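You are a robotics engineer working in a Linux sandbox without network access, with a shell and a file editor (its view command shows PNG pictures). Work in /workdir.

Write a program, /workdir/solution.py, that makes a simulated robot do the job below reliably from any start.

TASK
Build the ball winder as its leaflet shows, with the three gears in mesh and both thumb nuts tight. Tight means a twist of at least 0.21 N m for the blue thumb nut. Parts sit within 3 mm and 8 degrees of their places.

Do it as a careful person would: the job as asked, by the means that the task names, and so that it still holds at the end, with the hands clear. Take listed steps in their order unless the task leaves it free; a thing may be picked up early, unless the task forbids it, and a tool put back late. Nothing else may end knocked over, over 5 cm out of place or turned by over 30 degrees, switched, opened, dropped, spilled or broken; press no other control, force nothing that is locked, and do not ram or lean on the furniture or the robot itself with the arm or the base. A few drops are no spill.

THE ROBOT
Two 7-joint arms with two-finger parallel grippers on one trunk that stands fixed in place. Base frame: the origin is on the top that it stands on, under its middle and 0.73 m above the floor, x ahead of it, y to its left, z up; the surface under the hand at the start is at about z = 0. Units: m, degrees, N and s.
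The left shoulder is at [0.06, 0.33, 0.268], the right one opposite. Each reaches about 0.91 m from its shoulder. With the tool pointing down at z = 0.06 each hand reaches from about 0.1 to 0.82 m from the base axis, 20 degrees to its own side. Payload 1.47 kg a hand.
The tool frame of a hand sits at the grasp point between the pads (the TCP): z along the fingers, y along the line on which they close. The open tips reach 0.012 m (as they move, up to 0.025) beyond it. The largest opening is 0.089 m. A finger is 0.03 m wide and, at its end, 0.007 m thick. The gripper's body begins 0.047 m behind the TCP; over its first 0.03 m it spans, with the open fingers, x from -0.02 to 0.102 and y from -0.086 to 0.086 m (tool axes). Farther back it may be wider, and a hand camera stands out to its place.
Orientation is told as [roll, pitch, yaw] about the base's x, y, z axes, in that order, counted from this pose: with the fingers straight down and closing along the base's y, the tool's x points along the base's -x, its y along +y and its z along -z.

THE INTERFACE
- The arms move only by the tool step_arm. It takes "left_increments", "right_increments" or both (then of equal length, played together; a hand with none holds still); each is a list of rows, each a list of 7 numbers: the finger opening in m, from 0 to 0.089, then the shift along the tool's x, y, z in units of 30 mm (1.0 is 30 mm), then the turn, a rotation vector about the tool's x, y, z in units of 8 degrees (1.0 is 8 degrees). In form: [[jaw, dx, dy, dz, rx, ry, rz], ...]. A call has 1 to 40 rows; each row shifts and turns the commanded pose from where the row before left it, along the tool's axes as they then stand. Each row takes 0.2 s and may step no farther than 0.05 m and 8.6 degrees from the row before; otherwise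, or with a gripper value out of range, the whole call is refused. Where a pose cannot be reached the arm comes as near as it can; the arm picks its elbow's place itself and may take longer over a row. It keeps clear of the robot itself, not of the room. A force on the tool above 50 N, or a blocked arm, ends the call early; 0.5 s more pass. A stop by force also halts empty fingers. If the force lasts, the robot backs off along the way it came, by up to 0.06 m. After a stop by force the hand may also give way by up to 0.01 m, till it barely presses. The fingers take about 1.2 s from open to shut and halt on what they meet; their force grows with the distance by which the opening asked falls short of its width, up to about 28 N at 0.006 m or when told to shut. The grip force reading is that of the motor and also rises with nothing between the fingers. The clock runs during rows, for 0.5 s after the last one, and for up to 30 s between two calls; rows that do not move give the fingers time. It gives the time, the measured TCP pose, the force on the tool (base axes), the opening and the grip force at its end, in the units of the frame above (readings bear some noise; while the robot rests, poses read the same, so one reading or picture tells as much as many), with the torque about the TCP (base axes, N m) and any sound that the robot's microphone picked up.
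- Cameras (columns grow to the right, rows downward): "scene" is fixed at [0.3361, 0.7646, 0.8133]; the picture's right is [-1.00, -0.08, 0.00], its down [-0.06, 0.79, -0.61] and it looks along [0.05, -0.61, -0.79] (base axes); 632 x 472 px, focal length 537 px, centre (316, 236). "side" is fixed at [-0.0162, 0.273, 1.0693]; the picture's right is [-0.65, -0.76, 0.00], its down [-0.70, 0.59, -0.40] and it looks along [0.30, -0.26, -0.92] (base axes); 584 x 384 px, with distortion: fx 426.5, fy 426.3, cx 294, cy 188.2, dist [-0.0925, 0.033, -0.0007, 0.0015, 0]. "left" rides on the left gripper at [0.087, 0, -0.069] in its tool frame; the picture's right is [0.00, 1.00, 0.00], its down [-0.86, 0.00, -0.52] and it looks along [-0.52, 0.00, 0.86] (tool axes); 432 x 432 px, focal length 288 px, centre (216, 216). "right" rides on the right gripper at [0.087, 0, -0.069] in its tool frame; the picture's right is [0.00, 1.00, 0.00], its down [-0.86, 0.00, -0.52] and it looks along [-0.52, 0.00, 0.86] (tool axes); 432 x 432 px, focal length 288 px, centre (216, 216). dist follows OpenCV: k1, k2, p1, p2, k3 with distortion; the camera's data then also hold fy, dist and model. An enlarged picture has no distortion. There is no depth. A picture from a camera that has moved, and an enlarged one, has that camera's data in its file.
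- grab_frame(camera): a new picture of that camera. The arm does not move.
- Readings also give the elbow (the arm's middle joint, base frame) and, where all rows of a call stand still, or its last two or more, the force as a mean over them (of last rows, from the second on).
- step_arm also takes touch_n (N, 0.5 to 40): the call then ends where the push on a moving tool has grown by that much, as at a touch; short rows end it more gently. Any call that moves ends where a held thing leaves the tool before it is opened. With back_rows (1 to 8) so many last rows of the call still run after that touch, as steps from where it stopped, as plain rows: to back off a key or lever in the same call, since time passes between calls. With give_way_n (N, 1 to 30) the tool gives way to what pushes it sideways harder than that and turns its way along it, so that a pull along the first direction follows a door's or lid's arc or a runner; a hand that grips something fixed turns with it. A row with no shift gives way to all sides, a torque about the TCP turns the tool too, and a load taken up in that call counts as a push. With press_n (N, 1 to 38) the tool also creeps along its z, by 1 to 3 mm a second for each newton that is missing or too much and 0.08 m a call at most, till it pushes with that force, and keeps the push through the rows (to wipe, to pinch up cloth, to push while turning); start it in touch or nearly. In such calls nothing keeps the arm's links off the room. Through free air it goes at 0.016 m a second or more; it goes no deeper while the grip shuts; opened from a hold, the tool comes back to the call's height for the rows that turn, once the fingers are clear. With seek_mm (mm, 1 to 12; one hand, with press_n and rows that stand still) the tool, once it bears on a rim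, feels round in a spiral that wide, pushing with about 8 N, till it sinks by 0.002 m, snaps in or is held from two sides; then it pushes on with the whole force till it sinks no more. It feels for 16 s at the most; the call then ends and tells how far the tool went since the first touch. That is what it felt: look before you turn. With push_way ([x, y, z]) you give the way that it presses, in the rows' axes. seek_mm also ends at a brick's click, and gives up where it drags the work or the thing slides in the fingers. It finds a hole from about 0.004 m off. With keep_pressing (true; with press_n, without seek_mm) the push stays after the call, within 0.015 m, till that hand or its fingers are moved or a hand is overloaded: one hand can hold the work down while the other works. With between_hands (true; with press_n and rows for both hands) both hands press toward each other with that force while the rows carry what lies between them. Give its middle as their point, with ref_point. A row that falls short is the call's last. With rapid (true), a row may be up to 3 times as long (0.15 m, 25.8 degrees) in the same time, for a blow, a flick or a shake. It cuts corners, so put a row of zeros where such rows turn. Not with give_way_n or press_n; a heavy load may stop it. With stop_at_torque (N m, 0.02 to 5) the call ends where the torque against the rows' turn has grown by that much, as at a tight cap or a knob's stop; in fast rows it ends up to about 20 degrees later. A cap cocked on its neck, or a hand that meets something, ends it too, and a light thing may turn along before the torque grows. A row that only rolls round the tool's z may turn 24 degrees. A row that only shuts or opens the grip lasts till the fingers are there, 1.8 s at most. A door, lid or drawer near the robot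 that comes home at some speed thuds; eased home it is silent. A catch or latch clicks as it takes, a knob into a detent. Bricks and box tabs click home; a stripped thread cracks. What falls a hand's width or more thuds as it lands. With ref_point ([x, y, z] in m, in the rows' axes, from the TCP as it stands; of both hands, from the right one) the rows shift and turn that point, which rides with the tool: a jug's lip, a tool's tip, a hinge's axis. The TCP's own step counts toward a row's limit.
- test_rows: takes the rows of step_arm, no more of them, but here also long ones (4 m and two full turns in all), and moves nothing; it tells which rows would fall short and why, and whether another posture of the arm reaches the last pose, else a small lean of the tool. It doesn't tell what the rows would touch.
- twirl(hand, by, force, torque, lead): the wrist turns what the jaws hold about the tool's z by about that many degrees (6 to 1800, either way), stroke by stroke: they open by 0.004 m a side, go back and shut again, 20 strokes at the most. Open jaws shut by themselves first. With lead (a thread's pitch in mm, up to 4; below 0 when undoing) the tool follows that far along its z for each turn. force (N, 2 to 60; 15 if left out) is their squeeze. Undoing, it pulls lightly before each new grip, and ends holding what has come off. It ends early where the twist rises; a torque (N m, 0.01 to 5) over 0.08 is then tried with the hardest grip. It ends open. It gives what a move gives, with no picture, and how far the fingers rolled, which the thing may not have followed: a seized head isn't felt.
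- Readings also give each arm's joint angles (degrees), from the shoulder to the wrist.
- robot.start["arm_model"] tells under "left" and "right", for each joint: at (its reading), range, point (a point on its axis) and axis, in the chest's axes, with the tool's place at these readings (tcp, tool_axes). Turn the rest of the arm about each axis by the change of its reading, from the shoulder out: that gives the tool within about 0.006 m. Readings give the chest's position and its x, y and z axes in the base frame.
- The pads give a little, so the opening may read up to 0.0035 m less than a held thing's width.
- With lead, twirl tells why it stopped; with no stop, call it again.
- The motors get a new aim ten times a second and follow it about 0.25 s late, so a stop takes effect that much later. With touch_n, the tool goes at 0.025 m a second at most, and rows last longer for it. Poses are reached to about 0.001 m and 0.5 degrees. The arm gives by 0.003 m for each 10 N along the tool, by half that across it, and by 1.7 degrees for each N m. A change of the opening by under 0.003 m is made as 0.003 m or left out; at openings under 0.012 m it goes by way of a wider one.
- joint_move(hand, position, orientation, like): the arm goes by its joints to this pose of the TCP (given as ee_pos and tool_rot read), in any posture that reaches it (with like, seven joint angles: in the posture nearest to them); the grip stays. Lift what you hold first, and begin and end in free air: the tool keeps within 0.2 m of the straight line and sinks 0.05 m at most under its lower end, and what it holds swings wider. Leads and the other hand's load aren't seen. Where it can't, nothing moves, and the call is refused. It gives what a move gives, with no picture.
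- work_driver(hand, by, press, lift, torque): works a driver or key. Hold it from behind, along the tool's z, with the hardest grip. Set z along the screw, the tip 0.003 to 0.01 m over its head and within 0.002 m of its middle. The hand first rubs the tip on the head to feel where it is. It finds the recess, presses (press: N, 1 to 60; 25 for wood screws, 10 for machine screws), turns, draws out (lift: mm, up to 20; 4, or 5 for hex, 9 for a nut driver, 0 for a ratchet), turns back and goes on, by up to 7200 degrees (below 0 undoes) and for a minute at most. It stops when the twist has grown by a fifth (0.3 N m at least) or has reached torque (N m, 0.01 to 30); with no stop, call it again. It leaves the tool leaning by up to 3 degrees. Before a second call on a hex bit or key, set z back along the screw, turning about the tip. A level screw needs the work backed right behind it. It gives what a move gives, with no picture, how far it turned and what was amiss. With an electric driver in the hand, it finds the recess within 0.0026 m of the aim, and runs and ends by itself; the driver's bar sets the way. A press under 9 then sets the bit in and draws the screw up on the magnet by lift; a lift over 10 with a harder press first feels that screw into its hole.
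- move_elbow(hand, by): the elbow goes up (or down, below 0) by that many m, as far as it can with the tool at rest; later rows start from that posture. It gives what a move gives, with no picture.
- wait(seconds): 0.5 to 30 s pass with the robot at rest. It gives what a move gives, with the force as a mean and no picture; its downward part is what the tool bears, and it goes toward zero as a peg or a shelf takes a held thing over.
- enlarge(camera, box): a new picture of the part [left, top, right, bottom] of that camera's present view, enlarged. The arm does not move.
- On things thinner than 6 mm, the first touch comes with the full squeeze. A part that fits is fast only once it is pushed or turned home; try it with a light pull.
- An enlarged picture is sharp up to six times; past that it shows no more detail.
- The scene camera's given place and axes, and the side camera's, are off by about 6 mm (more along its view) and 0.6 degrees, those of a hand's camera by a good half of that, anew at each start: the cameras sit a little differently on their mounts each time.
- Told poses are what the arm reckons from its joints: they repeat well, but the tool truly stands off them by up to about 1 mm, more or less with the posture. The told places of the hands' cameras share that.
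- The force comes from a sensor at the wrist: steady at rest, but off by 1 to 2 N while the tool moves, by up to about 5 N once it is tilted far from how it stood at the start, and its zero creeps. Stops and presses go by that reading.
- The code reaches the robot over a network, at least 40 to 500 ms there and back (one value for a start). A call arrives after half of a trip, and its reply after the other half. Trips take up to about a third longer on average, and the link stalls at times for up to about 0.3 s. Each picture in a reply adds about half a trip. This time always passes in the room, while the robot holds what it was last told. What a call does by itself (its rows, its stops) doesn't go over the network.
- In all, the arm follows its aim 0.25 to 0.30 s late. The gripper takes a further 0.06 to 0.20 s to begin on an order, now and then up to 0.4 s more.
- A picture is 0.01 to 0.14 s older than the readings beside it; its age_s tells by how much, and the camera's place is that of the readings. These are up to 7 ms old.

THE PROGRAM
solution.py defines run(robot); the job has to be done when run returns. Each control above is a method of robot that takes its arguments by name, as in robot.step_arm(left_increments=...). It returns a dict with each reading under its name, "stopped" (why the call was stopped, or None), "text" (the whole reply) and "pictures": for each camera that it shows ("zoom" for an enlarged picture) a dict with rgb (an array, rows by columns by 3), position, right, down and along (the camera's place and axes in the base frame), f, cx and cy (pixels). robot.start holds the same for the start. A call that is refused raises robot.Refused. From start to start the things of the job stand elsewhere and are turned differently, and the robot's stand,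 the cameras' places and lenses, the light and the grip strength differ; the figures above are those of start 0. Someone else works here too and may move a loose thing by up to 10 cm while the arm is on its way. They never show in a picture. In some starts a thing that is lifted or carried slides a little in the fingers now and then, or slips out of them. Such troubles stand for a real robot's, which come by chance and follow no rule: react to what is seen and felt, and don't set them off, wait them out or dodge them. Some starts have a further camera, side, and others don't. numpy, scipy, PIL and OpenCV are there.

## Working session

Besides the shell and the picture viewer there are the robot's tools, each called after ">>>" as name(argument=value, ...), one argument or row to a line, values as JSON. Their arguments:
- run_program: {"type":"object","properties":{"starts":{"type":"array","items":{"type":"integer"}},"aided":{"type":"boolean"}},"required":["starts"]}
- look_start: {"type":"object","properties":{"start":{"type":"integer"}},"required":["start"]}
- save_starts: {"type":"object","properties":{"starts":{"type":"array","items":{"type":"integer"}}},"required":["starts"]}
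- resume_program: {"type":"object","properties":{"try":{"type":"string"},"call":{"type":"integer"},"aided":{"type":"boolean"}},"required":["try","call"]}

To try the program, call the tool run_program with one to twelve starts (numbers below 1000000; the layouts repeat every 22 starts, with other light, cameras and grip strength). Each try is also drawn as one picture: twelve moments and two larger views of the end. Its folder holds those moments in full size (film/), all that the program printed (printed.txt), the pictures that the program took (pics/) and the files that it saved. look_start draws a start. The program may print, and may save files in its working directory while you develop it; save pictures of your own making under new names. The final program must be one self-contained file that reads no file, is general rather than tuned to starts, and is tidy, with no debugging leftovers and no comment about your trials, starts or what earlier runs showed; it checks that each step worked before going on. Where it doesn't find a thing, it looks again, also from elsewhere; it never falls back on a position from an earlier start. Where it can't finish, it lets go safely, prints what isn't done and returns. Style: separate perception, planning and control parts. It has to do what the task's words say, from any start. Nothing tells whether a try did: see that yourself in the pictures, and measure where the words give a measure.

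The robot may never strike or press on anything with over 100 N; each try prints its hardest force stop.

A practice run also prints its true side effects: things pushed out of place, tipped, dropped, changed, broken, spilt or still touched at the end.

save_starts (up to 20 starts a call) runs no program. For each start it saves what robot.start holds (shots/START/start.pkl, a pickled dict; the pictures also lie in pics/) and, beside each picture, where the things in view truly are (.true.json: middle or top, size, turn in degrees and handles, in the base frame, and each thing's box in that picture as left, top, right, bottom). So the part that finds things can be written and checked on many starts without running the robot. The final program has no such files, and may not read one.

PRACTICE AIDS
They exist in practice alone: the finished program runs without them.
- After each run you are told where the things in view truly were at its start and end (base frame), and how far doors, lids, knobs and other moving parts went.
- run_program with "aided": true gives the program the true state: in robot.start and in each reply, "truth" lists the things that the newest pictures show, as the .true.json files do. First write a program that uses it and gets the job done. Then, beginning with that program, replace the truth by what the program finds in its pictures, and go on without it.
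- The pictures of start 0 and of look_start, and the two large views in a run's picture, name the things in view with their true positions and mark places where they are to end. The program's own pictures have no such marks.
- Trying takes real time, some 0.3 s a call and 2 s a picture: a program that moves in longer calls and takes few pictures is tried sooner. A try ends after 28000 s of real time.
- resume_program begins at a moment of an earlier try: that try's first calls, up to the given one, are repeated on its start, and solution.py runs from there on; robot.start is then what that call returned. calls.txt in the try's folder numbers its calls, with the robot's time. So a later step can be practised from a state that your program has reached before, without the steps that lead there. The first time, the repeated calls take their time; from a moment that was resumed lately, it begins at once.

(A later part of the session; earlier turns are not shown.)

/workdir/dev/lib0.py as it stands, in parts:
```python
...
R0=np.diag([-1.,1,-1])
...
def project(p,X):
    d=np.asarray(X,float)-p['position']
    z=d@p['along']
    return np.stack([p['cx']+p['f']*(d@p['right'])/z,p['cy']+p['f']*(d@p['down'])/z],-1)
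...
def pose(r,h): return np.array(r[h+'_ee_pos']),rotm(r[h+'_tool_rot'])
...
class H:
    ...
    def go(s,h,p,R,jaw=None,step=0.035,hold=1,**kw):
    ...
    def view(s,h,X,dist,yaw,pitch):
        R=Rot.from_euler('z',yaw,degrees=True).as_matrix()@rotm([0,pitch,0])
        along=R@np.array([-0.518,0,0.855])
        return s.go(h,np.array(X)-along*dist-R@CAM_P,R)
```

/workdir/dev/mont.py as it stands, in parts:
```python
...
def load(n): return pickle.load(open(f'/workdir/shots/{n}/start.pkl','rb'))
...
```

View /workdir/v/a.png

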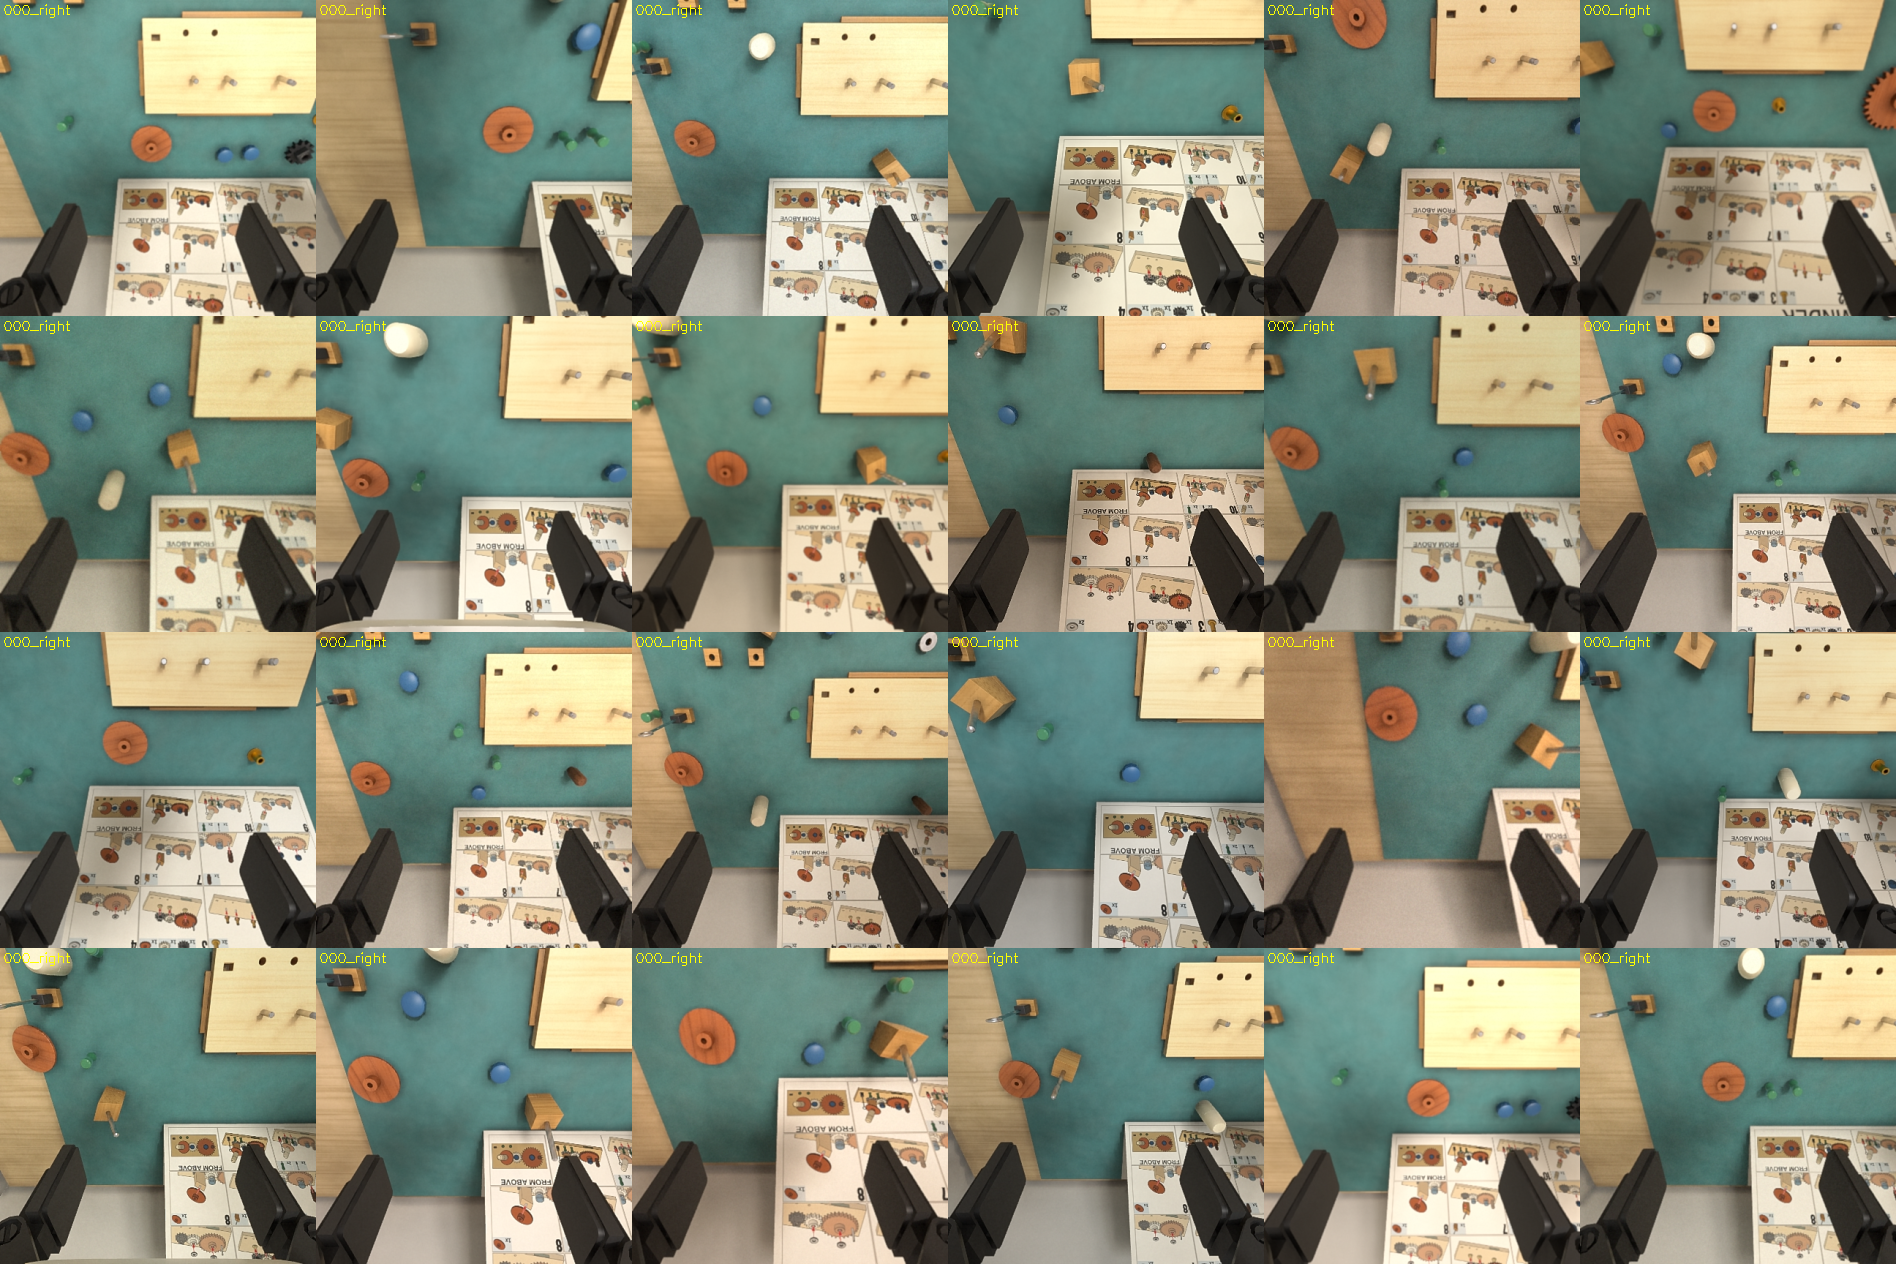

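```bash
cd /workdir; cat dev/lib0.py > solution.py; cat >> solution.py <<'E'
def run(robot):
    s=H(robot)
    log=[]
    sc=robot.start['pictures']['scene']
    s.go('right',[0.35,-0.25,0.35],[0,0,0])
    X=np.array([0.40,0.22,0.2])
    d=X-sc['position'];d/=np.linalg.norm(d)
    z=np.cross(d,sc['right']);z/=np.linalg.norm(z)
    if z[2]>0:z=-z
    def shot(name,R,jaw):
        try:
            s.r=robot.joint_move(hand='left',position=list(X),orientation=list(Rot.from_matrix(R@R0).as_euler('xyz',degrees=True)))
        except robot.Refused as e:
            print('refused',e);return
        s.go('left',X,R,jaw,hold=8)
        print(name,s.r['left_opening'],s.r['left_joint angles'],s.r['left_tool_rot'])
        u,v=project(sc,X-R[:,2]*0.08)
        zz=robot.enlarge(camera='scene',box=[int(u-140),int(v-105),int(u+140),int(v+105)])['pictures']['zoom']
        u,v=project(sc,X)
        z2=robot.enlarge(camera='scene',box=[int(u-56),int(v-42),int(u+56),int(v+42)])['pictures']['zoom']
        full=robot.grab_frame(camera='scene')['pictures']['scene']
        own=robot.grab_frame(camera='left')['pictures']['left']
        log.append((name,zz,z2,full,own,{k:v for k,v in s.r.items() if k!='pictures'}))
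    y=-d; R=np.stack([np.cross(y,z),y,z],1)
    shot('side',R,0.089)
    shot('side30',R,0.03)
    x=-d; R=np.stack([x,np.cross(z,x),z],1)
    shot('back',R,0.089)
    shot('back50',R,0.05)
    shot('back20',R,0.02)
    x=d; R=np.stack([x,np.cross(z,x),z],1)
    shot('front20',R,0.02)
    pickle.dump(log,open('grip.pkl','wb'))
    t=robot.test_rows(left_increments=[[0.02,0,0,3,0,0,0],[0.02,0,0,30,0,0,0]])
    print({k:v for k,v in t.items() if k!='pictures'})
    t=robot.test_rows(left_increments=[[0.02,0,0,1,0,0,0]])
    print({k:v for k,v in t.items() if k!='pictures'})
E
```

```text
(no output)
```

>>> run_program(
  starts=[0],
)

```text
start 0: the program ran to its end; ended at 31 s after 39 calls; force stops 0; side effects: none; picture: runs/006_start0/film.png
truly, at the start (base frame, m): flanged brass bush middle [0.232, 0.357, 0.024], turned -105.0 degrees; flanged brass bush middle [0.431, 0.221, 0.024], turned -127.0 degrees; flanged brass bush middle [0.17, -0.012, 0.015], turned -179.0 degrees; large crank gear middle [0.336, 0.287, 0.035], turned 174.0 degrees; white idler gear middle [0.419, 0.481, 0.019], turned -95.0 degrees; black spool gear middle [0.502, 0.204, 0.023], turned 38.0 degrees; steel axle washer middle [0.225, 0.13, 0.019], turned -90.0 degrees; steel axle washer middle [0.225, 0.07, 0.019], turned -90.0 degrees; crank grip middle [0.474, 0.398, 0.037], turned -114.0 degrees; slanted spool head middle [0.193, -0.27, 0.064], turned 132.0 degrees; spool disc middle [0.485, -0.096, 0.019], turned 123.0 degrees; winding spool middle [0.265, -0.374, 0.048], turned 123.0 degrees; wire yarn guide middle [0.335, -0.34, 0.08], turned -90.0 degrees; green tension post middle [0.175, 0.099, 0.026], turned 56.0 degrees; green tension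 post middle [0.428, -0.244, 0.035], turned 66.0 degrees; blue thumb nut middle [0.504, 0.051, 0.02], turned 95.0 degrees
truly, at the end (base frame, m): flanged brass bush middle [0.232, 0.357, 0.024], turned -105.0 degrees; flanged brass bush middle [0.431, 0.221, 0.024], turned -127.0 degrees; flanged brass bush middle [0.17, -0.012, 0.015], turned -179.0 degrees; large crank gear middle [0.336, 0.287, 0.035], turned 174.0 degrees; white idler gear middle [0.419, 0.481, 0.019], turned -95.0 degrees; black spool gear middle [0.502, 0.204, 0.023], turned 38.0 degrees; steel axle washer middle [0.225, 0.13, 0.019], turned -90.0 degrees; steel axle washer middle [0.225, 0.07, 0.019], turned -90.0 degrees; crank grip middle [0.474, 0.398, 0.037], turned -114.0 degrees; slanted spool head middle [0.193, -0.27, 0.064], turned 132.0 degrees; spool disc middle [0.485, -0.096, 0.019], turned 123.0 degrees; winding spool middle [0.265, -0.374, 0.048], turned 123.0 degrees; wire yarn guide middle [0.335, -0.34, 0.08], turned -90.0 degrees; green tension post middle [0.175, 0.099, 0.026], turned 56.0 degrees; green tension post middle [0.428, -0.244, 0.035], turned 66.0 degrees; blue thumb nut middle [0.504, 0.051, 0.02], turned 95.0 degrees
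side 0.0887 [54.3, 5.4, -15.0, 121.8, -31.4, 90.2, -124.6] [48.2, -1.0, 5.4]
side30 0.0301 [54.2, 5.6, -15.0, 121.7, -31.4, 90.0, -124.6] [48.2, -1.0, 5.3]
back 0.0887 [-63.0, -58.6, 86.5, 123.5, 12.4, 81.0, 102.4] [1.6, 48.3, -83.5]
back50 0.0496 [-63.0, -58.6, 86.5, 123.5, 12.4, 81.0, 102.4] [1.6, 48.3, -83.5]
back20 0.0195 [-63.1, -58.6, 86.6, 123.6, 12.5, 80.9, 102.4] [1.6, 48.3, -83.5]
front20 0.0195 [31.8, 5.5, 8.1, 121.4, -32.8, 91.4, -33.0] [-1.5, -48.3, 96.7]
{'stopped': None, 'text': 'left hand would fall short: row 2 (row 2: joint 2 at its end (1 is at the shoulder); short by 0.114 m and 0.0 degrees; no clear posture reaches the last pose from here)', 'left hand would fall short': 'row 2 (row 2: joint 2 at its end (1 is at the shoulder); short by 0.114 m and 0.0 degrees; no clear posture reaches the last pose from here)'}
{'stopped': None, 'text': 'every row is in reach', 'every row is in reach': ''}
```

```bash
cd /workdir; cat > dev/gv.py <<'E'
import sys; sys.path.insert(0,'/workdir/dev')
from lib0 import *
log=pickle.load(open('runs/006_start0/grip.pkl','rb'))
ims=[]
for name,zz,z2,full,own,r in log:
    if name in('back50','side30'): continue
    p,R=pose(r,'left')
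    side=name.startswith('side')
    a=np.arange(-0.12,0.14,0.0004); b=np.arange(-0.22,0.04,0.0004)
    A,B=np.meshgrid(a,b)
    X=p+A[...,None]*R[:,0 if side else 1]+B[...,None]*R[:,2]
    uv=project(zz,X).astype(np.float32)
    im=cv2.remap(zz['rgb'],uv[...,0],uv[...,1],cv2.INTER_LINEAR)[...,::-1].copy()
    im=(255*(im/255.)**0.7).astype(np.uint8)
    for v in range(-120,140,20):
        u=int((v/1000+0.12)/0.0004); cv2.line(im,(u,0),(u,650),(0,0,255) if v==0 else (255,100,0),1); cv2.putText(im,str(v),(u+2,645),0,0.4,(0,255,255),1)
    for v in range(-220,40,20):
        u=int((v/1000+0.22)/0.0004); cv2.line(im,(0,u),(650,u),(0,0,255) if v==0 else (255,100,0),1); cv2.putText(im,str(v),(2,u-2),0,0.4,(0,255,255),1)
    ims.append(im)
cv2.imwrite('v/a.png',np.vstack([np.hstack(ims[:2]),np.hstack(ims[2:])]))
E
python3 dev/gv.py
```

```text
(no output)
```

View /workdir/v/a.png

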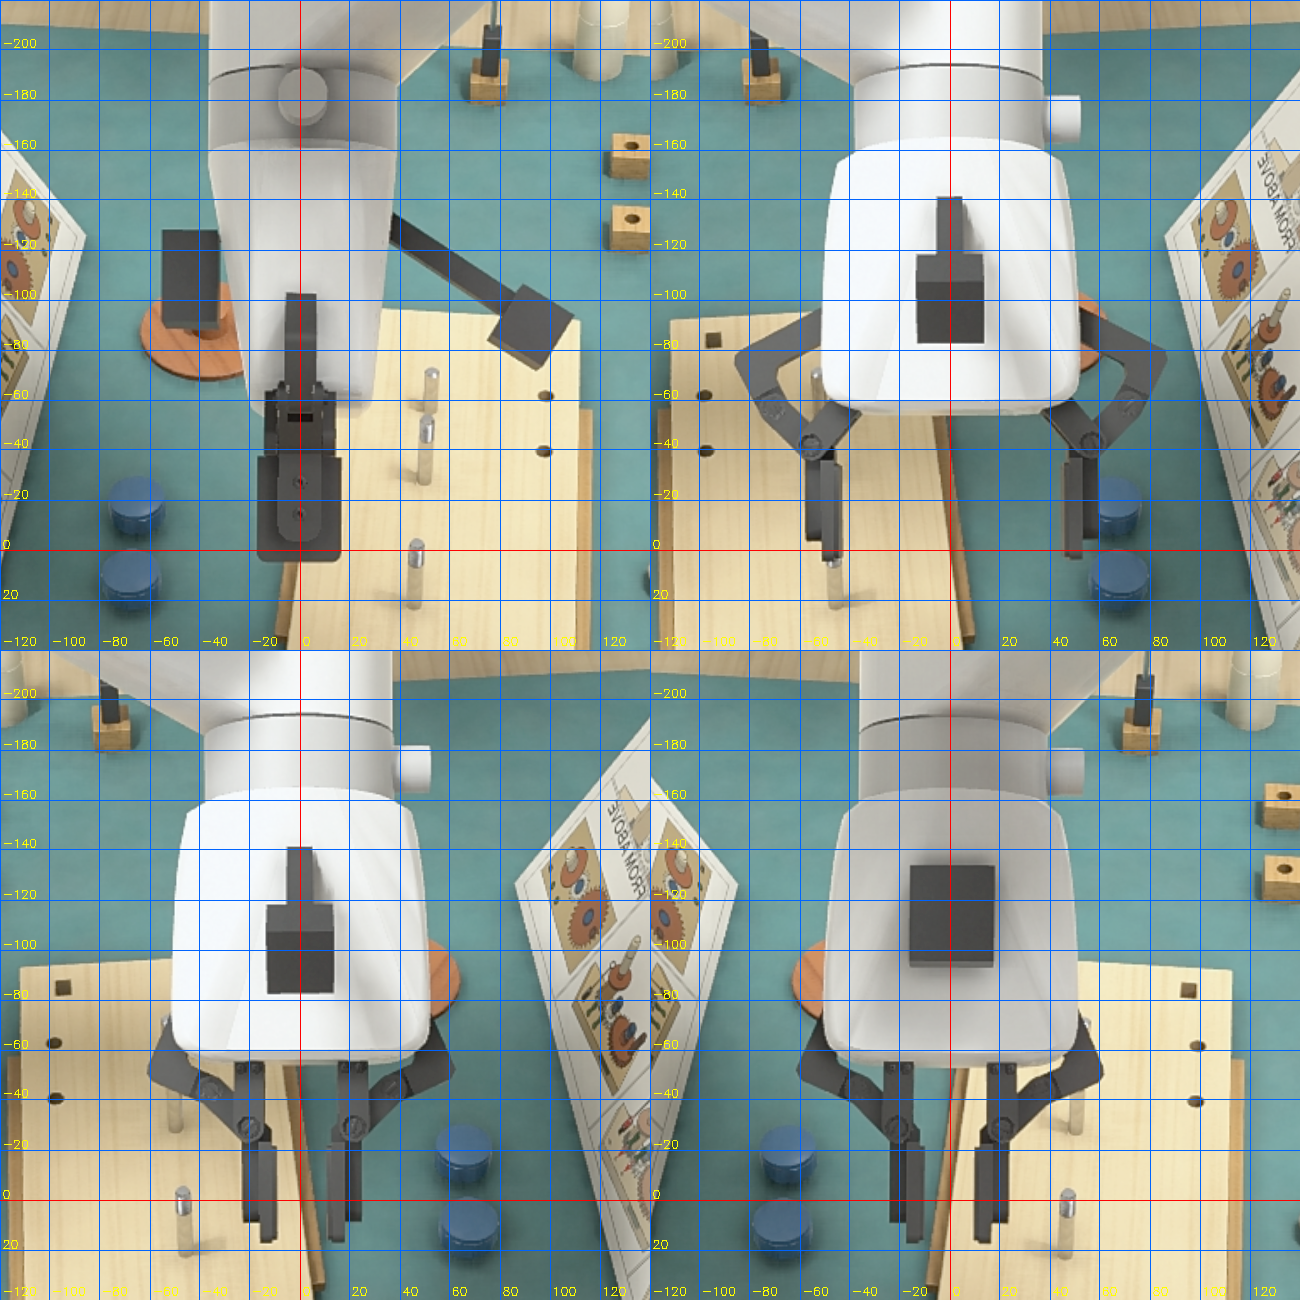

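```bash
mkdir -p /workdir/dev/src; cd /workdir/dev; cat > src/00_head.py <<'E'
"""Build the ball winder from its kit with the two-arm robot.

The file is laid out in five parts:

  KIT         the shapes of the parts and where they sit on the base
  PERCEPTION  finding and measuring things in the hand cameras' pictures
  PLANNING    arm kinematics, clearances, choice of grips and viewpoints
  CONTROL     moving the hands, gripping, setting in, screwing
  JOB         the leaflet's steps, each one checked before the next

Lengths are in metres and angles in degrees.  A pose is a 4 x 4 matrix in the
robot's base frame unless its name says otherwise.
"""
import itertools
from dataclasses import dataclass, field

import cv2
import numpy as np
from scipy.spatial import ConvexHull
from scipy.spatial.transform import Rotation

MM = 0.001
EX, EY, EZ = np.eye(3)
HANDS = ("left", "right")


def unit(v):
    v = np.asarray(v, float)
    return v / np.maximum(np.linalg.norm(v, axis=-1, keepdims=True), 1e-12)


def rotation(rotvec):
    """Rotation matrix of a rotation vector in radians."""
    return cv2.Rodrigues(np.asarray(rotvec, float))[0]


def rotvec(matrix):
    return Rotation.from_matrix(matrix).as_rotvec()


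def turn(axis, degrees):
    return rotation(unit(axis) * np.radians(degrees))


def swing(a, b):
    """The shortest rotation that takes direction a to direction b."""
    axis = np.cross(unit(a), unit(b))
    if np.linalg.norm(axis) < 1e-9:
        axis = np.cross(a, EX if abs(unit(a)[0]) < 0.9 else EY)
    return turn(axis, angle_between(a, b))


def angle_between(a, b):
    return float(np.degrees(np.arccos(np.clip(unit(a) @ unit(b), -1, 1))))


def heading(v):
    return float(np.degrees(np.arctan2(v[1], v[0])))


def wrap(degrees, period=360.0):
    return (degrees + period / 2) % period - period / 2


def make_pose(position=(0, 0, 0), matrix=np.eye(3)):
    pose = np.eye(4)
    pose[:3, :3], pose[:3, 3] = matrix, position
    return pose


def inverse(pose):
    return make_pose(-pose[:3, :3].T @ pose[:3, 3], pose[:3, :3].T)


def apply(pose, points):
    return np.asarray(points, float) @ pose[:3, :3].T + pose[:3, 3]


def shifted(pose, shift):
    return make_pose(pose[:3, 3] + shift, pose[:3, :3])


def turned(pose, matrix, pivot):
    return make_pose(pivot + matrix @ (pose[:3, 3] - pivot), matrix @ pose[:3, :3])


def spun(pose, degrees):
    """The pose turned about its own z axis."""
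    return pose @ make_pose(matrix=turn(EZ, degrees))


def distance(a, b):
    return float(np.linalg.norm(np.asarray(a) - np.asarray(b)))
E
cat > kin_test.py <<'E'
exec(open('/workdir/dev/src/00_head.py').read())
import pickle
from lib0 import pose as rpose
s=pickle.load(open('/workdir/shots/0/start.pkl','rb'))
def chain(m,q):
    T=np.eye(4);out=[]
    for p,a,d in zip(m['point'],m['axis'],np.array(q)-m['at']):
        R=turn(a,d);p=np.array(p)
        T=T@make_pose(p-R@p,R);out.append(T)
    return out
for n in (0,1,5):
  s=pickle.load(open(f'/workdir/shots/{n}/start.pkl','rb'))
  for h in HANDS:
    m=s['arm_model'][h]
    c=chain(m,np.zeros(7))
    print(h,[np.round(apply(c[i],m['point'][i]),4).tolist() for i in range(7)],[np.round(c[i][:3,:3]@m['axis'][i],3).tolist() for i in range(7)], np.round(c[6]@make_pose(m['tcp'],np.array(m['tool_axes']).T),4)[:3].tolist())
s=pickle.load(open('/workdir/shots/0/start.pkl','rb'))
for n,h,X,z,r in pickle.load(open('/workdir/runs/005_start0/geo0.pkl','rb'))[::3]:
    m=s['arm_model'][h]
    T=chain(m,r[h+'_joint angles'])[6]@make_pose(m['tcp'],np.array(m['tool_axes']).T)
    p,R=rpose(r,h)
    print(np.round((T[:3,3]+s['chest position']-p)*1000,1),np.round(np.degrees(rotvec(T[:3,:3]@R.T)),2))
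E
python3 kin_test.py
```

```text
left [[0.06, 0.33, 0.0], [0.06, 0.33, 0.0], [0.06, 0.33, 0.293], [0.1125, 0.33, 0.293], [0.035, 0.3299, 0.6355], [0.035, 0.3299, 0.6355], [-0.041, 0.33, 0.7325]] [[0.0, 0.0, -1.0], [0.0, 1.0, 0.0], [0.0, -0.0, -1.0], [0.0, 1.0, -0.0], [0.0, -0.0, -1.0], [0.0, 1.0, 0.0], [0.0, 0.0, -1.0]] [[-1.0, 0.0, -0.0002, -0.0412], [-0.0, -1.0, -0.0, 0.33], [-0.0002, -0.0, 1.0, 0.8823]]
right [[0.06, -0.33, 0.0], [0.06, -0.33, 0.0], [0.06, -0.33, 0.2931], [0.1125, -0.33, 0.2931], [0.035, -0.3301, 0.6356], [0.035, -0.3301, 0.6356], [-0.041, -0.33, 0.7326]] [[0.0, 0.0, 1.0], [-0.0, 1.0, 0.0], [0.0, -0.0, 1.0], [-0.0, 1.0, 0.0], [0.0, -0.0, 1.0], [-0.0, 1.0, 0.0], [0.0, -0.0, 1.0]] [[-1.0, 0.0001, 0.0, -0.0409], [-0.0001, -1.0, -0.0, -0.3301], [0.0, -0.0, 1.0, 0.8824]]
left [[0.06, 0.33, 0.0], [0.06, 0.33, 0.0], [0.06, 0.33, 0.2931], [0.1124, 0.33, 0.293], [0.0349, 0.33, 0.6355], [0.0349, 0.33, 0.6355], [-0.0411, 0.33, 0.7325]] [[0.0, 0.0, -1.0], [-0.0, 1.0, 0.0], [0.0, 0.0, -1.0], [-0.0, 1.0, -0.0], [-0.0, -0.0, -1.0], [-0.0, 1.0, -0.0], [-0.0, 0.0, -1.0]] [[-1.0, 0.0002, 0.0, -0.0411], [-0.0002, -1.0, -0.0, 0.3299], [0.0, -0.0, 1.0, 0.8823]]
right [[0.06, -0.33, 0.0], [0.06, -0.33, 0.0], [0.06, -0.33, 0.293], [0.1125, -0.33, 0.2931], [0.0349, -0.33, 0.6356], [0.0349, -0.33, 0.6356], [-0.0411, -0.33, 0.7326]] [[0.0, 0.0, 1.0], [0.0, 1.0, -0.0], [-0.0, 0.0, 1.0], [-0.0, 1.0, 0.0], [-0.0, -0.0, 1.0], [0.0, 1.0, 0.0], [-0.0, -0.0, 1.0]] [[-1.0, 0.0, -0.0001, -0.0412], [-0.0, -1.0, -0.0001, -0.33], [-0.0001, -0.0001, 1.0, 0.8824]]
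left [[0.06, 0.33, 0.0], [0.06, 0.33, 0.0], [0.06, 0.33, 0.2931], [0.1125, 0.33, 0.293], [0.035, 0.33, 0.6354], [0.035, 0.33, 0.6354], [-0.0411, 0.33, 0.7323]] [[0.0, 0.0, -1.0], [-0.0, 1.0, 0.0], [0.0, 0.0, -1.0], [0.0, 1.0, -0.0], [0.0, -0.0, -1.0], [0.0, 1.0, -0.0], [0.0, -0.0, -1.0]] [[-1.0, -0.0001, -0.0002, -0.041], [0.0001, -1.0, 0.0001, 0.33], [-0.0002, 0.0001, 1.0, 0.8821]]
right [[0.06, -0.33, 0.0], [0.06, -0.33, 0.0], [0.06, -0.33, 0.293], [0.1124, -0.33, 0.2931], [0.035, -0.33, 0.6356], [0.035, -0.33, 0.6356], [-0.041, -0.33, 0.7326]] [[0.0, 0.0, 1.0], [0.0, 1.0, -0.0], [0.0, -0.0, 1.0], [0.0, 1.0, -0.0], [-0.0, 0.0, 1.0], [0.0, 1.0, 0.0], [0.0, -0.0, 1.0]] [[-1.0, -0.0002, 0.0, -0.0409], [0.0002, -1.0, -0.0, -0.33], [0.0, -0.0, 1.0, 0.8824]]
[-0.2 -0.  -0.5] [0.02 0.07 0.  ]
[-0.3 -0.4 -0.4] [0.   0.01 0.  ]
[ 0.1 -0.4 -0.2] [-0.08 -0.01 -0.02]
[-0.1 -0.5 -0.1] [ 0.05 -0.05 -0.08]
[ 0.4 -0.1  0.1] [ 0.01 -0.01  0.1 ]
[-0.1 -0.5 -0. ] [-0.01 -0.02 -0.01]
[ 0.3  0.3 -0.6] [0.04 0.06 0.04]
[0.3 0.1 0.1] [ 0.02 -0.   -0.09]
[0.1 0.  0. ] [ 0.05 -0.09 -0.04]
[-0.2 -0.2 -0.6] [0.01 0.13 0.05]
```

```bash
cd /workdir/dev; cat > src/10_shapes.py <<'E'


# =============================================================================
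# KIT
# =============================================================================

def ring(radius, z, count=48):
    a = np.arange(count) * 2 * np.pi / count
    return np.stack([radius * np.cos(a), radius * np.sin(a), np.full(count, z)], 1)


def lathe(*profile, count=48):
    """Corners of a convex turned solid; the profile is (z, radius) pairs in mm."""
    return np.vstack([ring(r, z, count) for z, r in profile]) * MM


def prism(outline, bottom, top):
    """Corners of an upright convex prism; sizes in mm."""
    return np.array([(x, y, z) for x, y in outline for z in (bottom, top)], float) * MM


def box(xs, ys, zs):
    return prism(list(itertools.product(xs, ys)), *zs)


def circle(radius, z):
    return ring(radius, z) * MM


def rectangle(half_x, half_y, z):
    return np.array([(half_x, half_y, z), (-half_x, half_y, z),
                     (-half_x, -half_y, z), (half_x, -half_y, z)]) * MM


class Shape:
    """A union of convex solids, with the rims of its holes drawn on them.

    Each rim is a closed polygon that runs anticlockwise seen from outside.
    """

    def __init__(self, solids, rims=(), spacing=1.5 * MM):
        self.solids = [np.asarray(s, float) for s in solids]
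        hulls = [ConvexHull(s) for s in self.solids]
        planes = [h.equations[np.unique(h.equations.round(5) + 0.0, axis=0, return_index=True)[1]]
                  for h in hulls]
        self.planes = np.vstack(planes)
        self.first_plane = np.cumsum([0] + [len(p) for p in planes[:-1]])
        self.corners = np.vstack(self.solids)
        self.low, self.high = self.corners.min(0), self.corners.max(0)
        self.middle = (self.low + self.high) / 2
        self.reach = np.linalg.norm(self.corners - self.middle, axis=1).max()
        edges = [self._hull_edges(h) for h in hulls] + [self._rim_edges(r) for r in rims]
        self._sample_edges(*(np.concatenate(e) for e in zip(*edges)), spacing)

    @staticmethod
    def _hull_edges(hull):
        face, corner = np.nonzero(hull.neighbors > np.arange(len(hull.neighbors))[:, None])
        left, right = hull.equations[face, :3], hull.equations[hull.neighbors[face, corner], :3]
        start = hull.points[hull.simplices[face, (corner + 1) % 3]]
        end = hull.points[hull.simplices[face, (corner + 2) % 3]]
        bent = (left * right).sum(1) < 0.9999
        return start[bent], end[bent], left[bent], right[bent]

    @staticmethod
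    def _rim_edges(rim):
        normal = np.tile(unit(np.cross(rim[1] - rim[0], rim[2] - rim[1])), (len(rim), 1))
        return rim, np.roll(rim, -1, axis=0), normal, normal

    def _sample_edges(self, start, end, left, right, spacing):
        length = np.linalg.norm(end - start, axis=1)
        count = np.ceil(length / spacing + 0.0137).astype(int)
        edge = np.repeat(np.arange(len(count)), count)
        along = (np.concatenate([np.arange(n) for n in count]) + 0.5) / count[edge]
        points = start[edge] + along[:, None] * (end - start)[edge]
        left, right = left[edge], right[edge]
        bend = (left * right).sum(1)
        is_rim = bend > 0.99999
        buried = np.zeros(len(points), bool)
        for out, into in ((left, right), (right, left)):
            slide = unit(out - into * bend[:, None])
            buried |= self.depth(points + 0.1 * MM * slide - 0.002 * MM * into) > 0
        keep = is_rim | ~buried
        self.points, self.left, self.right = points[keep], left[keep], right[keep]
        self.tangents = unit(end - start)[edge][keep]
        self.lengths = (length / count)[edge][keep]
        self.sharp = (is_rim | (bend < np.cos(np.radians(25))))[keep]

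    def depth(self, points):
        """How far inside the shape each point lies; below zero outside."""
        heights = points @ self.planes[:, :3].T + self.planes[:, 3]
        return -np.maximum.reduceat(heights, self.first_plane, axis=1).min(1)

    def crossings(self, eye, points, margin):
        """Whether the shape lies before, and whether behind, each point seen from the eye."""
        normals = self.planes[:, :3].T.astype(np.float32)
        room = -(eye @ normals + self.planes[:, 3] - margin).astype(np.float32)
        rate = (points - eye).astype(np.float32) @ normals
        at = room / np.where(np.abs(rate) < 1e-12, 1e-12, rate)
        enter = np.maximum.reduceat(np.where(rate < 0, at, 0), self.first_plane, axis=1)
        leave = np.minimum.reduceat(np.where(rate < 0, 9, at), self.first_plane, axis=1)
        hit = enter < leave
        return (hit & (enter < 1)).any(1), (hit & (leave > 1)).any(1)

    def visible_edges(self, eye):
        """The edge samples seen from the eye, and for each whether it is on the outline."""
        sight = eye - self.points
        left, right = (self.left * sight).sum(1) > 0, (self.right * sight).sum(1) > 0
        index = np.flatnonzero((left != right) | (left & right & self.sharp))
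        before, behind = self.crossings(eye, self.points[index], -0.04 * MM)
        outline = (left != right)[index] & ~behind
        return index[~before], outline[~before]
E
cat > src/20_view.py <<'E'


# =============================================================================
# PERCEPTION
# =============================================================================

CAMERA_IN_TOOL = make_pose([0.087, 0, -0.069],
                           np.array([[0, 1, 0], unit([-0.8556, 0, -0.5177]),
                                     unit([-0.5177, 0, 0.8556])]).T)
EDGE_COLOURS = np.array([[0.2, 0.35, 0.15], [0.9, -0.9, 0], [0.4, 0.4, -0.8]], np.float32)


class View:
    """A picture together with the pose of the camera that took it."""

    def __init__(self, picture, mount_error=np.eye(4)):
        self.rgb = picture["rgb"]
        self.f = picture["f"]
        self.centre = np.array([picture["cx"], picture["cy"]]) - 0.5
        self.size = np.array(self.rgb.shape[1::-1])
        axes = np.array([picture["right"], picture["down"], picture["along"]], float).T
        self.told = make_pose(picture["position"], Rotation.from_matrix(axes).as_matrix())
        self.pose = self.told @ mount_error
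        self._smoothed = {}

    @property
    def eye(self):
        return self.pose[:3, 3]

    @property
    def tool(self):
        return self.told @ inverse(CAMERA_IN_TOOL)

    def project(self, points):
        local = (np.asarray(points) - self.eye) @ self.pose[:3, :3]
        return self.centre + self.f * local[..., :2] / np.maximum(local[..., 2:], 1e-3)

    def rays(self, pixels):
        flat = (np.asarray(pixels, float) - self.centre) / self.f
        return unit(np.concatenate([flat, np.ones_like(flat[..., :1])], -1) @ self.pose[:3, :3].T)

    def on_level(self, pixels, z):
        rays = self.rays(pixels)
        return self.eye + rays * (z - self.eye[2]) / np.minimum(rays[..., 2:], -1e-3)

    def inside(self, pixels, border=2):
        return ((pixels >= border) & (pixels <= self.size - 1 - border)).all(-1)

    def scale(self, point):
        """Pixels per metre at a point."""
        return self.f / max((point - self.eye) @ self.pose[:3, 2], 1e-3)

    def smoothed(self, sigma):
        """The picture as brightness and two colour differences, blurred."""
        if sigma not in self._smoothed:
            opponent = self.rgb.astype(np.float32) @ EDGE_COLOURS.T
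            self._smoothed[sigma] = cv2.GaussianBlur(opponent, (0, 0), sigma)
        return self._smoothed[sigma]

    def mask(self, shape, pose):
        """The shape's silhouette."""
        mask = np.zeros(self.rgb.shape[:2], np.uint8)
        for solid in shape.solids:
            pixels = np.clip(self.project(apply(pose, solid)), -2000, 2000)
            cv2.fillConvexPoly(mask, cv2.convexHull((pixels * 8).round().astype(np.int32)), 1, shift=3)
        return mask


def sample(image, pixels):
    pixels = pixels.astype(np.float32)
    return cv2.remap(image, pixels[..., 0], pixels[..., 1], cv2.INTER_LINEAR,
                     borderMode=cv2.BORDER_REPLICATE)


@dataclass
class Edges:
    """The edges of a shape that one view should show."""
    index: np.ndarray      # which of the shape's edge samples
    points: np.ndarray
    pixels: np.ndarray
    normals: np.ndarray    # across the edge in the picture; outward on the outline
    outline: np.ndarray
    weights: np.ndarray    # length in pixels that each sample stands for


def expected_edges(view, shape, pose, occluders=()):
    index, outline = shape.visible_edges(apply(inverse(pose), view.eye))
    points = apply(pose, shape.points[index])
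    pixels = view.project(points)
    keep = view.inside(pixels, 3)
    for other, other_pose in occluders:
        local = inverse(other_pose)
        keep[keep] = ~other.crossings(apply(local, view.eye), apply(local, points[keep]), 0.3 * MM)[0]
    index, outline, points, pixels = index[keep], outline[keep], points[keep], pixels[keep]
    steps = (shape.tangents[index] * shape.lengths[index, None]) @ pose[:3, :3].T
    along = view.project(points + steps) - pixels
    normals = unit(along[:, ::-1] * [1, -1])
    outward = (shape.left[index] + shape.right[index]) @ pose[:3, :3].T
    flip = ((view.project(points + 0.1 * MM * outward) - pixels) * normals).sum(1) < 0
    normals[flip] *= -1
    return Edges(index, points, pixels, normals, outline, np.linalg.norm(along, axis=1))


def find_edges(view, edges, reach, likeness=None):
    """Look across each expected edge for the real one, up to reach pixels away.

    The likeness, if given, maps how well each pixel has the thing's colour.
    Returns the offsets in pixels and a confidence from 0 to 1.
    """
    step = 1.0 if reach > 5 else 0.5
    offsets = np.arange(-reach - 2 * step, reach + 2.1 * step, step)
    line = edges.pixels[:, None] + offsets[:, None] * edges.normals[:, None]
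    side = (edges.normals[:, ::-1] * [1, -1])[:, None]
    image = view.smoothed(1.5 if reach > 5 else 0.9)
    before, after = sample(image, line - 1.2 * side), sample(image, line + 1.2 * side)
    colours = (before + after) / 2
    contrast = np.sqrt(60 / (colours[:, 1:-1, 0] + 25))
    across = np.linalg.norm(colours[:, 2:] - colours[:, :-2], axis=2) / (2 * step) * contrast
    lengthways = np.linalg.norm(after - before, axis=2)[:, 1:-1] / 2.4 * contrast
    low, peak, high = across[:, :-2], across[:, 1:-1], across[:, 2:]
    strength = np.maximum(peak - 1.5 * lengthways[:, 1:-1], 0)
    quality = np.where((peak >= low) & (peak > high), strength ** 2 / (strength ** 2 + 4.0), 0)
    merit = quality * (1 + strength) ** 0.3 * np.exp(-0.5 * (offsets[2:-2] / (0.6 * reach)) ** 2)
    if likeness is not None:
        gain = np.cumsum(sample(likeness, line) - 0.5, axis=1)[:, 2:-2] * step
        shortfall = gain.max(1, keepdims=True) - gain
        merit *= np.where(edges.outline[:, None], np.exp(-shortfall / 2.5), 1)
    best = merit.argmax(1)
    rows = np.arange(len(best))
    low, peak, high = low[rows, best], peak[rows, best], high[rows, best]
    fraction = np.clip(0.5 * (low - high) / np.minimum(low - 2 * peak + high, -1e-6), -0.5, 0.5)
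    return offsets[2:-2][best] + fraction * step, quality[rows, best]


def edge_gradients(view, edges):
    """How each edge sample moves across its edge, in pixels, as its point moves."""
    local = (edges.points - view.eye) @ view.pose[:3, :3]
    slope = -(edges.normals * local[:, :2]).sum(1) / local[:, 2]
    return (np.column_stack([edges.normals, slope]) * view.f / local[:, 2:]) @ view.pose[:3, :3].T


def edge_weights(edges, offsets, confidence, reach):
    agreement = 1 / (1 + (offsets / (0.35 * reach)) ** 2)
    return confidence * agreement * np.minimum(edges.weights, 12) / 12 * np.where(edges.outline, 1, 0.6)


def twisted(pose, twist, pivot):
    """The pose shifted by twist[:3] and turned about the pivot by twist[3:]."""
    return shifted(turned(pose, rotation(twist[3:]), pivot), twist[:3])
E
cat > load.py <<'E'
import glob,pickle,sys,os,json,time
def load(g,upto=None):
    for f in sorted(glob.glob('/workdir/dev/src/*.py')):
        if upto and os.path.basename(f)[:2]>upto: break
        exec(compile(open(f).read(),f,'exec'),g)
E
cat > dbg.py <<'E'
def draw(view,items,up=2,occ=(),label=None):
    im=cv2.resize(view.rgb[...,::-1],None,fx=up,fy=up,interpolation=cv2.INTER_CUBIC).copy()
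    for shape,pose in items:
        e=expected_edges(view,shape,pose,occ)
        for p,o in zip(e.pixels,e.outline):
            cv2.circle(im,tuple((((p+0.5)*up-0.5)*16).round().astype(int).tolist()),14,(255,0,255) if o else (255,80,0),-1,cv2.LINE_AA,4)
    if label: cv2.putText(im,label,(3,14),0,0.45,(0,255,255),1)
    return im
def montage(ims,cols,name='/workdir/v/a.png',sz=None):
    ims=[cv2.resize(i,(sz,sz),interpolation=cv2.INTER_AREA) if sz else i for i in ims]
    while len(ims)%cols: ims.append(np.zeros_like(ims[0]))
    cv2.imwrite(name,np.vstack([np.hstack(ims[i:i+cols]) for i in range(0,len(ims),cols)]))
def fmt(pose):
    z=pose[:3,2]
    return '(%.2f %.2f %.2f) tilt %.2f@%.0f yaw %.2f'%(*(pose[:3,3]*1000),angle_between(z,EZ),heading(z),heading(pose[:3,0]))
E
cat > src/50_arm.py <<'E'


# =============================================================================
# PLANNING
# =============================================================================

TOOL_DOWN = np.diag([-1.0, 1.0, -1.0])


def tool_down(yaw=0.0, pitch=0.0):
    return turn(EZ, yaw) @ turn(EY, pitch) @ TOOL_DOWN


def turns_about(axis, radians):
    """A stack of rotation matrices about the y (1) or z (2) axis."""
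    i, j = (axis + 1) % 3, (axis + 2) % 3
    out = np.zeros(np.shape(radians) + (3, 3))
    out[..., axis, axis] = 1
    out[..., i, i] = out[..., j, j] = np.cos(radians)
    out[..., j, i] = np.sin(radians)
    out[..., i, j] = -out[..., j, i]
    return out


class Arm:
    """Kinematics of one arm.  Stretched upright, its joints turn about z and y by turns."""

    def __init__(self, model, chest):
        self.limits = np.array(model["range"], float)
        undo, points, axes = np.eye(4), [], []
        for point, axis, angle in zip(np.array(model["point"]), model["axis"], model["at"]):
            points.append(apply(undo, point) + chest)
            axes.append(undo[:3, :3] @ axis)
            undo = undo @ turned(np.eye(4), turn(axis, -angle), point)
        self.signs = np.sign(np.sum(axes, axis=1))
        self.shoulder, elbow, wrist = points[1], points[3], points[5]
        self.upper, self.fore = elbow - self.shoulder, wrist - elbow
        self.hand = apply(undo, model["tcp"]) + chest - wrist
        self.hand_offset = np.array([self.hand[0], 0, 0])
        self.upright_tool = turn(EZ, 180)

    def links(self, joints):
        """Rotations of the seven links, and the elbow, wrist and TCP, for many postures."""
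        angles = np.radians(np.atleast_2d(joints) * self.signs)
        frames = [turns_about(2, angles[:, 0])]
        for i in range(1, 7):
            frames.append(frames[-1] @ turns_about(1 if i % 2 else 2, angles[:, i]))
        elbow = self.shoulder + frames[2] @ self.upper
        wrist = elbow + frames[3] @ self.fore
        return frames, elbow, wrist, wrist + frames[5] @ self.hand

    def tools(self, joints):
        frames, _, _, tcp = self.links(joints)
        poses = np.tile(np.eye(4), (len(tcp), 1, 1))
        poses[:, :3, :3], poses[:, :3, 3] = frames[6] @ self.upright_tool, tcp
        return poses

    def postures(self, tool, step=3.0):
        """Joint angles that put the tool at a pose, sampled along the last joint's range."""
        last = np.radians(np.arange(-171, 171.1, step))
        sixth = tool[:3, :3] @ self.upright_tool @ turns_about(2, -last)
        span = tool[:3, 3] - sixth @ self.hand - self.shoulder
        upper, fore = self.upper[[2, 0]] @ [1, 1j], self.fore[[2, 0]] @ [1, 1j]
        length = np.linalg.norm(span, axis=1)
        cosine = (length ** 2 - abs(upper) ** 2 - abs(fore) ** 2) / (2 * abs(upper) * abs(fore))
        bend = np.arccos(np.clip(cosine, -1, 1)) + np.angle(upper / fore)
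        chord = upper * np.exp(-1j * bend) + fore
        local = np.einsum("nji,nj->ni", sixth, span)
        sine = local[:, 1] / np.where(abs(chord.imag) < 1e-9, 1e-9, chord.imag)
        usable = (abs(cosine) < 1) & (abs(sine) < 1)
        last, sixth, bend, chord, local, sine = (
            np.concatenate([v[usable]] * 2) for v in (last, sixth, bend, chord, local, sine))
        roll = -np.arcsin(sine)
        roll[len(roll) // 2:] = np.pi - roll[len(roll) // 2:]
        nod = np.arctan2(chord.imag * np.cos(roll), chord.real) - np.arctan2(local[:, 0], local[:, 2])
        third = sixth @ turns_about(1, -nod) @ turns_about(2, -roll) @ turns_about(1, -bend)
        lift = np.arccos(np.clip(third[:, 2, 2], -1, 1))
        first = np.arctan2(third[:, 1, 2], third[:, 0, 2])
        twist = np.arctan2(third[:, 2, 1], -third[:, 2, 0])
        rest = [bend, roll, nod, last]
        joints = np.degrees(np.vstack([np.column_stack([first, lift, twist] + rest),
                                       np.column_stack([first + np.pi, -lift, twist + np.pi] + rest)]))
        centres = self.limits.mean(1)
        joints = wrap(joints * self.signs - centres) + centres
        return joints[self.slack(joints) > 2]

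    def slack(self, joints):
        """Degrees left to the nearest joint limit."""
        return np.minimum(joints - self.limits[:, 0], self.limits[:, 1] - joints).min(-1)
E
cat > t1.py <<'E'
from load import *; load(globals()); exec(open('dbg.py').read())
np.set_printoptions(precision=1,suppress=True,linewidth=150)
s=pickle.load(open('/workdir/shots/0/start.pkl','rb'))
arms={h:Arm(s['arm_model'][h],np.array(s['chest position'])) for h in HANDS}
for n,h,X,z,r in pickle.load(open('/workdir/runs/005_start0/geo0.pkl','rb'))[::4]:
    a=arms[h];q=np.array(r[h+'_joint angles'])
    T=a.tools(q)[0]; v=View(z)
    t=time.time();Q=a.postures(T);t=time.time()-t
    err=np.abs(a.tools(Q)-T).max()
    print(n,(T[:3,3]-r[h+'_ee_pos'])*1000,(v.tool[:3,3]-r[h+'_ee_pos'])*1000,np.degrees(rotvec(v.tool[:3,:3].T@T[:3,:3]))*10,len(Q),'%.4f'%err,Q[np.abs(Q-q).sum(1).argmin()]-q,'%.4f'%t)
a=arms['right']
fr,e,w,t=a.links([41.8, -50.1, -21.3, 140.2, -16.4, 88.1, -151.8]);print(e*1000,w*1000,fr[3][0]*10)
fr,e,w,t=a.links([35.4, -73.2, 17.9, 168.4, -7.9, 79.9, -97.4]);print(e*1000,w*1000,fr[3][0]*10)
E
python3 t1.py
```

```text
bush [-0.   0.  -0.6] [ 0.1 -0.3  0.4] [-1.9  0.7 -0. ] 69 0.0001 [-14.6  -1.2  16.9   0.2  -4.6  -0.8   4.1] 0.0010
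grip [ 0.2  0.3 -0.3] [-0.   0.1  0.7] [-2.  -0.3 -0.5] 70 0.0001 [ 0.  -0.4  0.4 -0.  -0.3  0.3  0.2] 0.0006
crank [ 0.5 -0.2 -0.4] [0.  0.1 0.5] [-1.1 -0.3 -0.3] 140 0.0001 [-0.   0.2 -0.   0.   0.1 -0.1 -0.1] 0.0006
post [ 0.4 -0.3  0.1] [-0.2 -0.1  1. ] [ 0.1  0.5 -0.4] 169 0.0001 [ 0.2 -0.3 -0.1 -0.  -0.2  0.3  0.2] 0.0006
axle1 [ 0.5 -0.1 -0.1] [0.2 0.1 0.5] [-1.2 -0.9 -0.1] 90 0.0001 [ 0.3 -2.2  1.1 -0.2 -1.5  1.2  1.4] 0.0007
disc [ 0.5 -0.3  0.2] [0.3 0.3 0.3] [-1.4 -0.2  0.4] 61 0.0001 [ 2.5  0.7 -3.9 -0.2  2.   0.6 -1.3] 0.0005
guide [ 0.1 -0.1  0. ] [-0.2  0.3  0.3] [-1.2 -0.8  0.6] 247 0.0001 [-1.9  0.5  1.1  0.1  0.9 -0.4 -1.2] 0.0006
head [0.1 0.1 0. ] [0.3 0.3 0.3] [-1.   0.  -0.1] 177 0.0001 [ 1.4 -0.5 -1.  -0.  -0.4  0.1  0.8] 0.0005
[[ -71.4 -473.3  493.4]] [[ 242.5 -328.6  555.6]] [[-1.6 -4.5  8.8]
 [ 2.3  8.5  4.7]
 [-9.6  2.8 -0.4]]
[[-166.2 -471.1  400.4]] [[  90.2 -234.4  439.8]] [[ 1.1 -6.2  7.7]
 [-2.9  7.2  6.3]
 [-9.5 -2.9 -1. ]]
```

```bash
cd /workdir/dev; cat > t1.py <<'E'
from load import *; load(globals()); exec(open('dbg.py').read())
np.set_printoptions(precision=2,suppress=True,linewidth=150)
for h in HANDS:
    out=[]
    for n in range(40):
        s=pickle.load(open(f'/workdir/shots/{n}/start.pkl','rb'))
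        T=make_pose(s[h+'_ee_pos'],Rotation.from_euler('xyz',s[h+'_tool_rot'],degrees=True).as_matrix()@TOOL_DOWN)
        C=inverse(T)@View(s['pictures'][h]).told
        out.append([*C[:3,3]*1000,*np.degrees(rotvec(C[:3,:3]@CAMERA_IN_TOOL[:3,:3].T))])
    out=np.array(out);print(out.mean(0),out.std(0)); print(out[:4])
for n,h,X,z,r in pickle.load(open('/workdir/runs/005_start0/geo0.pkl','rb'))[::3]:
    T=make_pose(r[h+'_ee_pos'],Rotation.from_euler('xyz',r[h+'_tool_rot'],degrees=True).as_matrix()@TOOL_DOWN)
    C=inverse(T)@View(z).told
    print(np.array([*C[:3,3]*1000,*np.degrees(rotvec(C[:3,:3]@CAMERA_IN_TOOL[:3,:3].T))]))
E
python3 t1.py
```

```text
[ 86.53  -0.03 -69.85  -0.     0.04   0.  ] [0.55 0.49 0.16 0.06 0.06 0.06]
[[ 86.98   0.2  -69.65   0.1    0.03  -0.05]
 [ 86.3   -0.2  -69.8    0.04   0.05  -0.02]
 [ 85.9   -0.6  -70.    -0.06   0.05   0.07]
 [ 85.8    0.4  -69.9   -0.02   0.1   -0.04]]
[ 86.58  -0.02 -69.43   0.     0.04  -0.  ] [0.51 0.43 0.26 0.07 0.05 0.07]
[[ 87.12   0.55 -69.25   0.06  -0.    -0.07]
 [ 86.5   -0.4  -69.3    0.03   0.05  -0.02]
 [ 86.7   -1.1  -69.7   -0.05   0.06   0.06]
 [ 86.     0.03 -69.5   -0.05   0.03  -0.11]]
[ 87.11  -0.09 -69.45   0.18   0.02  -0.03]
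[ 87.1    0.34 -69.84   0.05   0.02  -0.08]
[ 87.37   0.52 -69.34   0.09   0.04   0.01]
[ 87.08  -0.5  -69.77   0.03  -0.03  -0.08]
[ 86.98  -0.39 -69.95  -0.03  -0.04  -0.07]
[ 86.86   0.13 -69.86   0.02   0.04  -0.15]
[ 87.39   0.21 -69.56   0.14   0.03  -0.04]
[ 86.86   0.73 -69.74   0.15   0.08  -0.04]
[ 87.22   0.34 -69.25   0.06  -0.01  -0.01]
[ 86.84  -0.42 -69.69  -0.02   0.03  -0.06]
```

```bash
cd /workdir/dev; cat >> dbg.py <<'E'
def ortho(view,z,xr=(-0.25,0.85),yr=(-0.95,0.8),res=0.002,grid=0.1):
    X,Y=np.meshgrid(np.arange(xr[1],xr[0],-res),np.arange(yr[1],yr[0],-res),indexing='ij')
    px=view.project(np.stack([X,Y,np.full_like(X,z)],-1))
    im=sample(view.rgb,px)[...,::-1].copy(); im[~view.inside(px)]=0
    if grid:
        for x in np.arange(np.ceil(xr[0]/grid)*grid,xr[1],grid):
            v=int(round((xr[1]-x)/res)); cv2.line(im,(0,v),(9999,v),(255,100,0),1); cv2.putText(im,'%.2f'%x,(2,v-2),0,0.35,(0,255,255),1)
        for y in np.arange(np.ceil(yr[0]/grid)*grid,yr[1],grid):
            u=int(round((yr[1]-y)/res)); cv2.line(im,(u,0),(u,9999),(255,100,0),1); cv2.putText(im,'%.2f'%y,(u+2,10),0,0.35,(0,255,255),1)
    return im
def start(n): return pickle.load(open(f'/workdir/shots/{n}/start.pkl','rb'))
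E
cat > t1.py <<'E'
from load import *; load(globals()); exec(open('dbg.py').read())
montage([ortho(View(start(n)['pictures']['scene']),0.0) for n in (7,19,16,0)],2)
E
python3 t1.py
```

```text
(no output)
```

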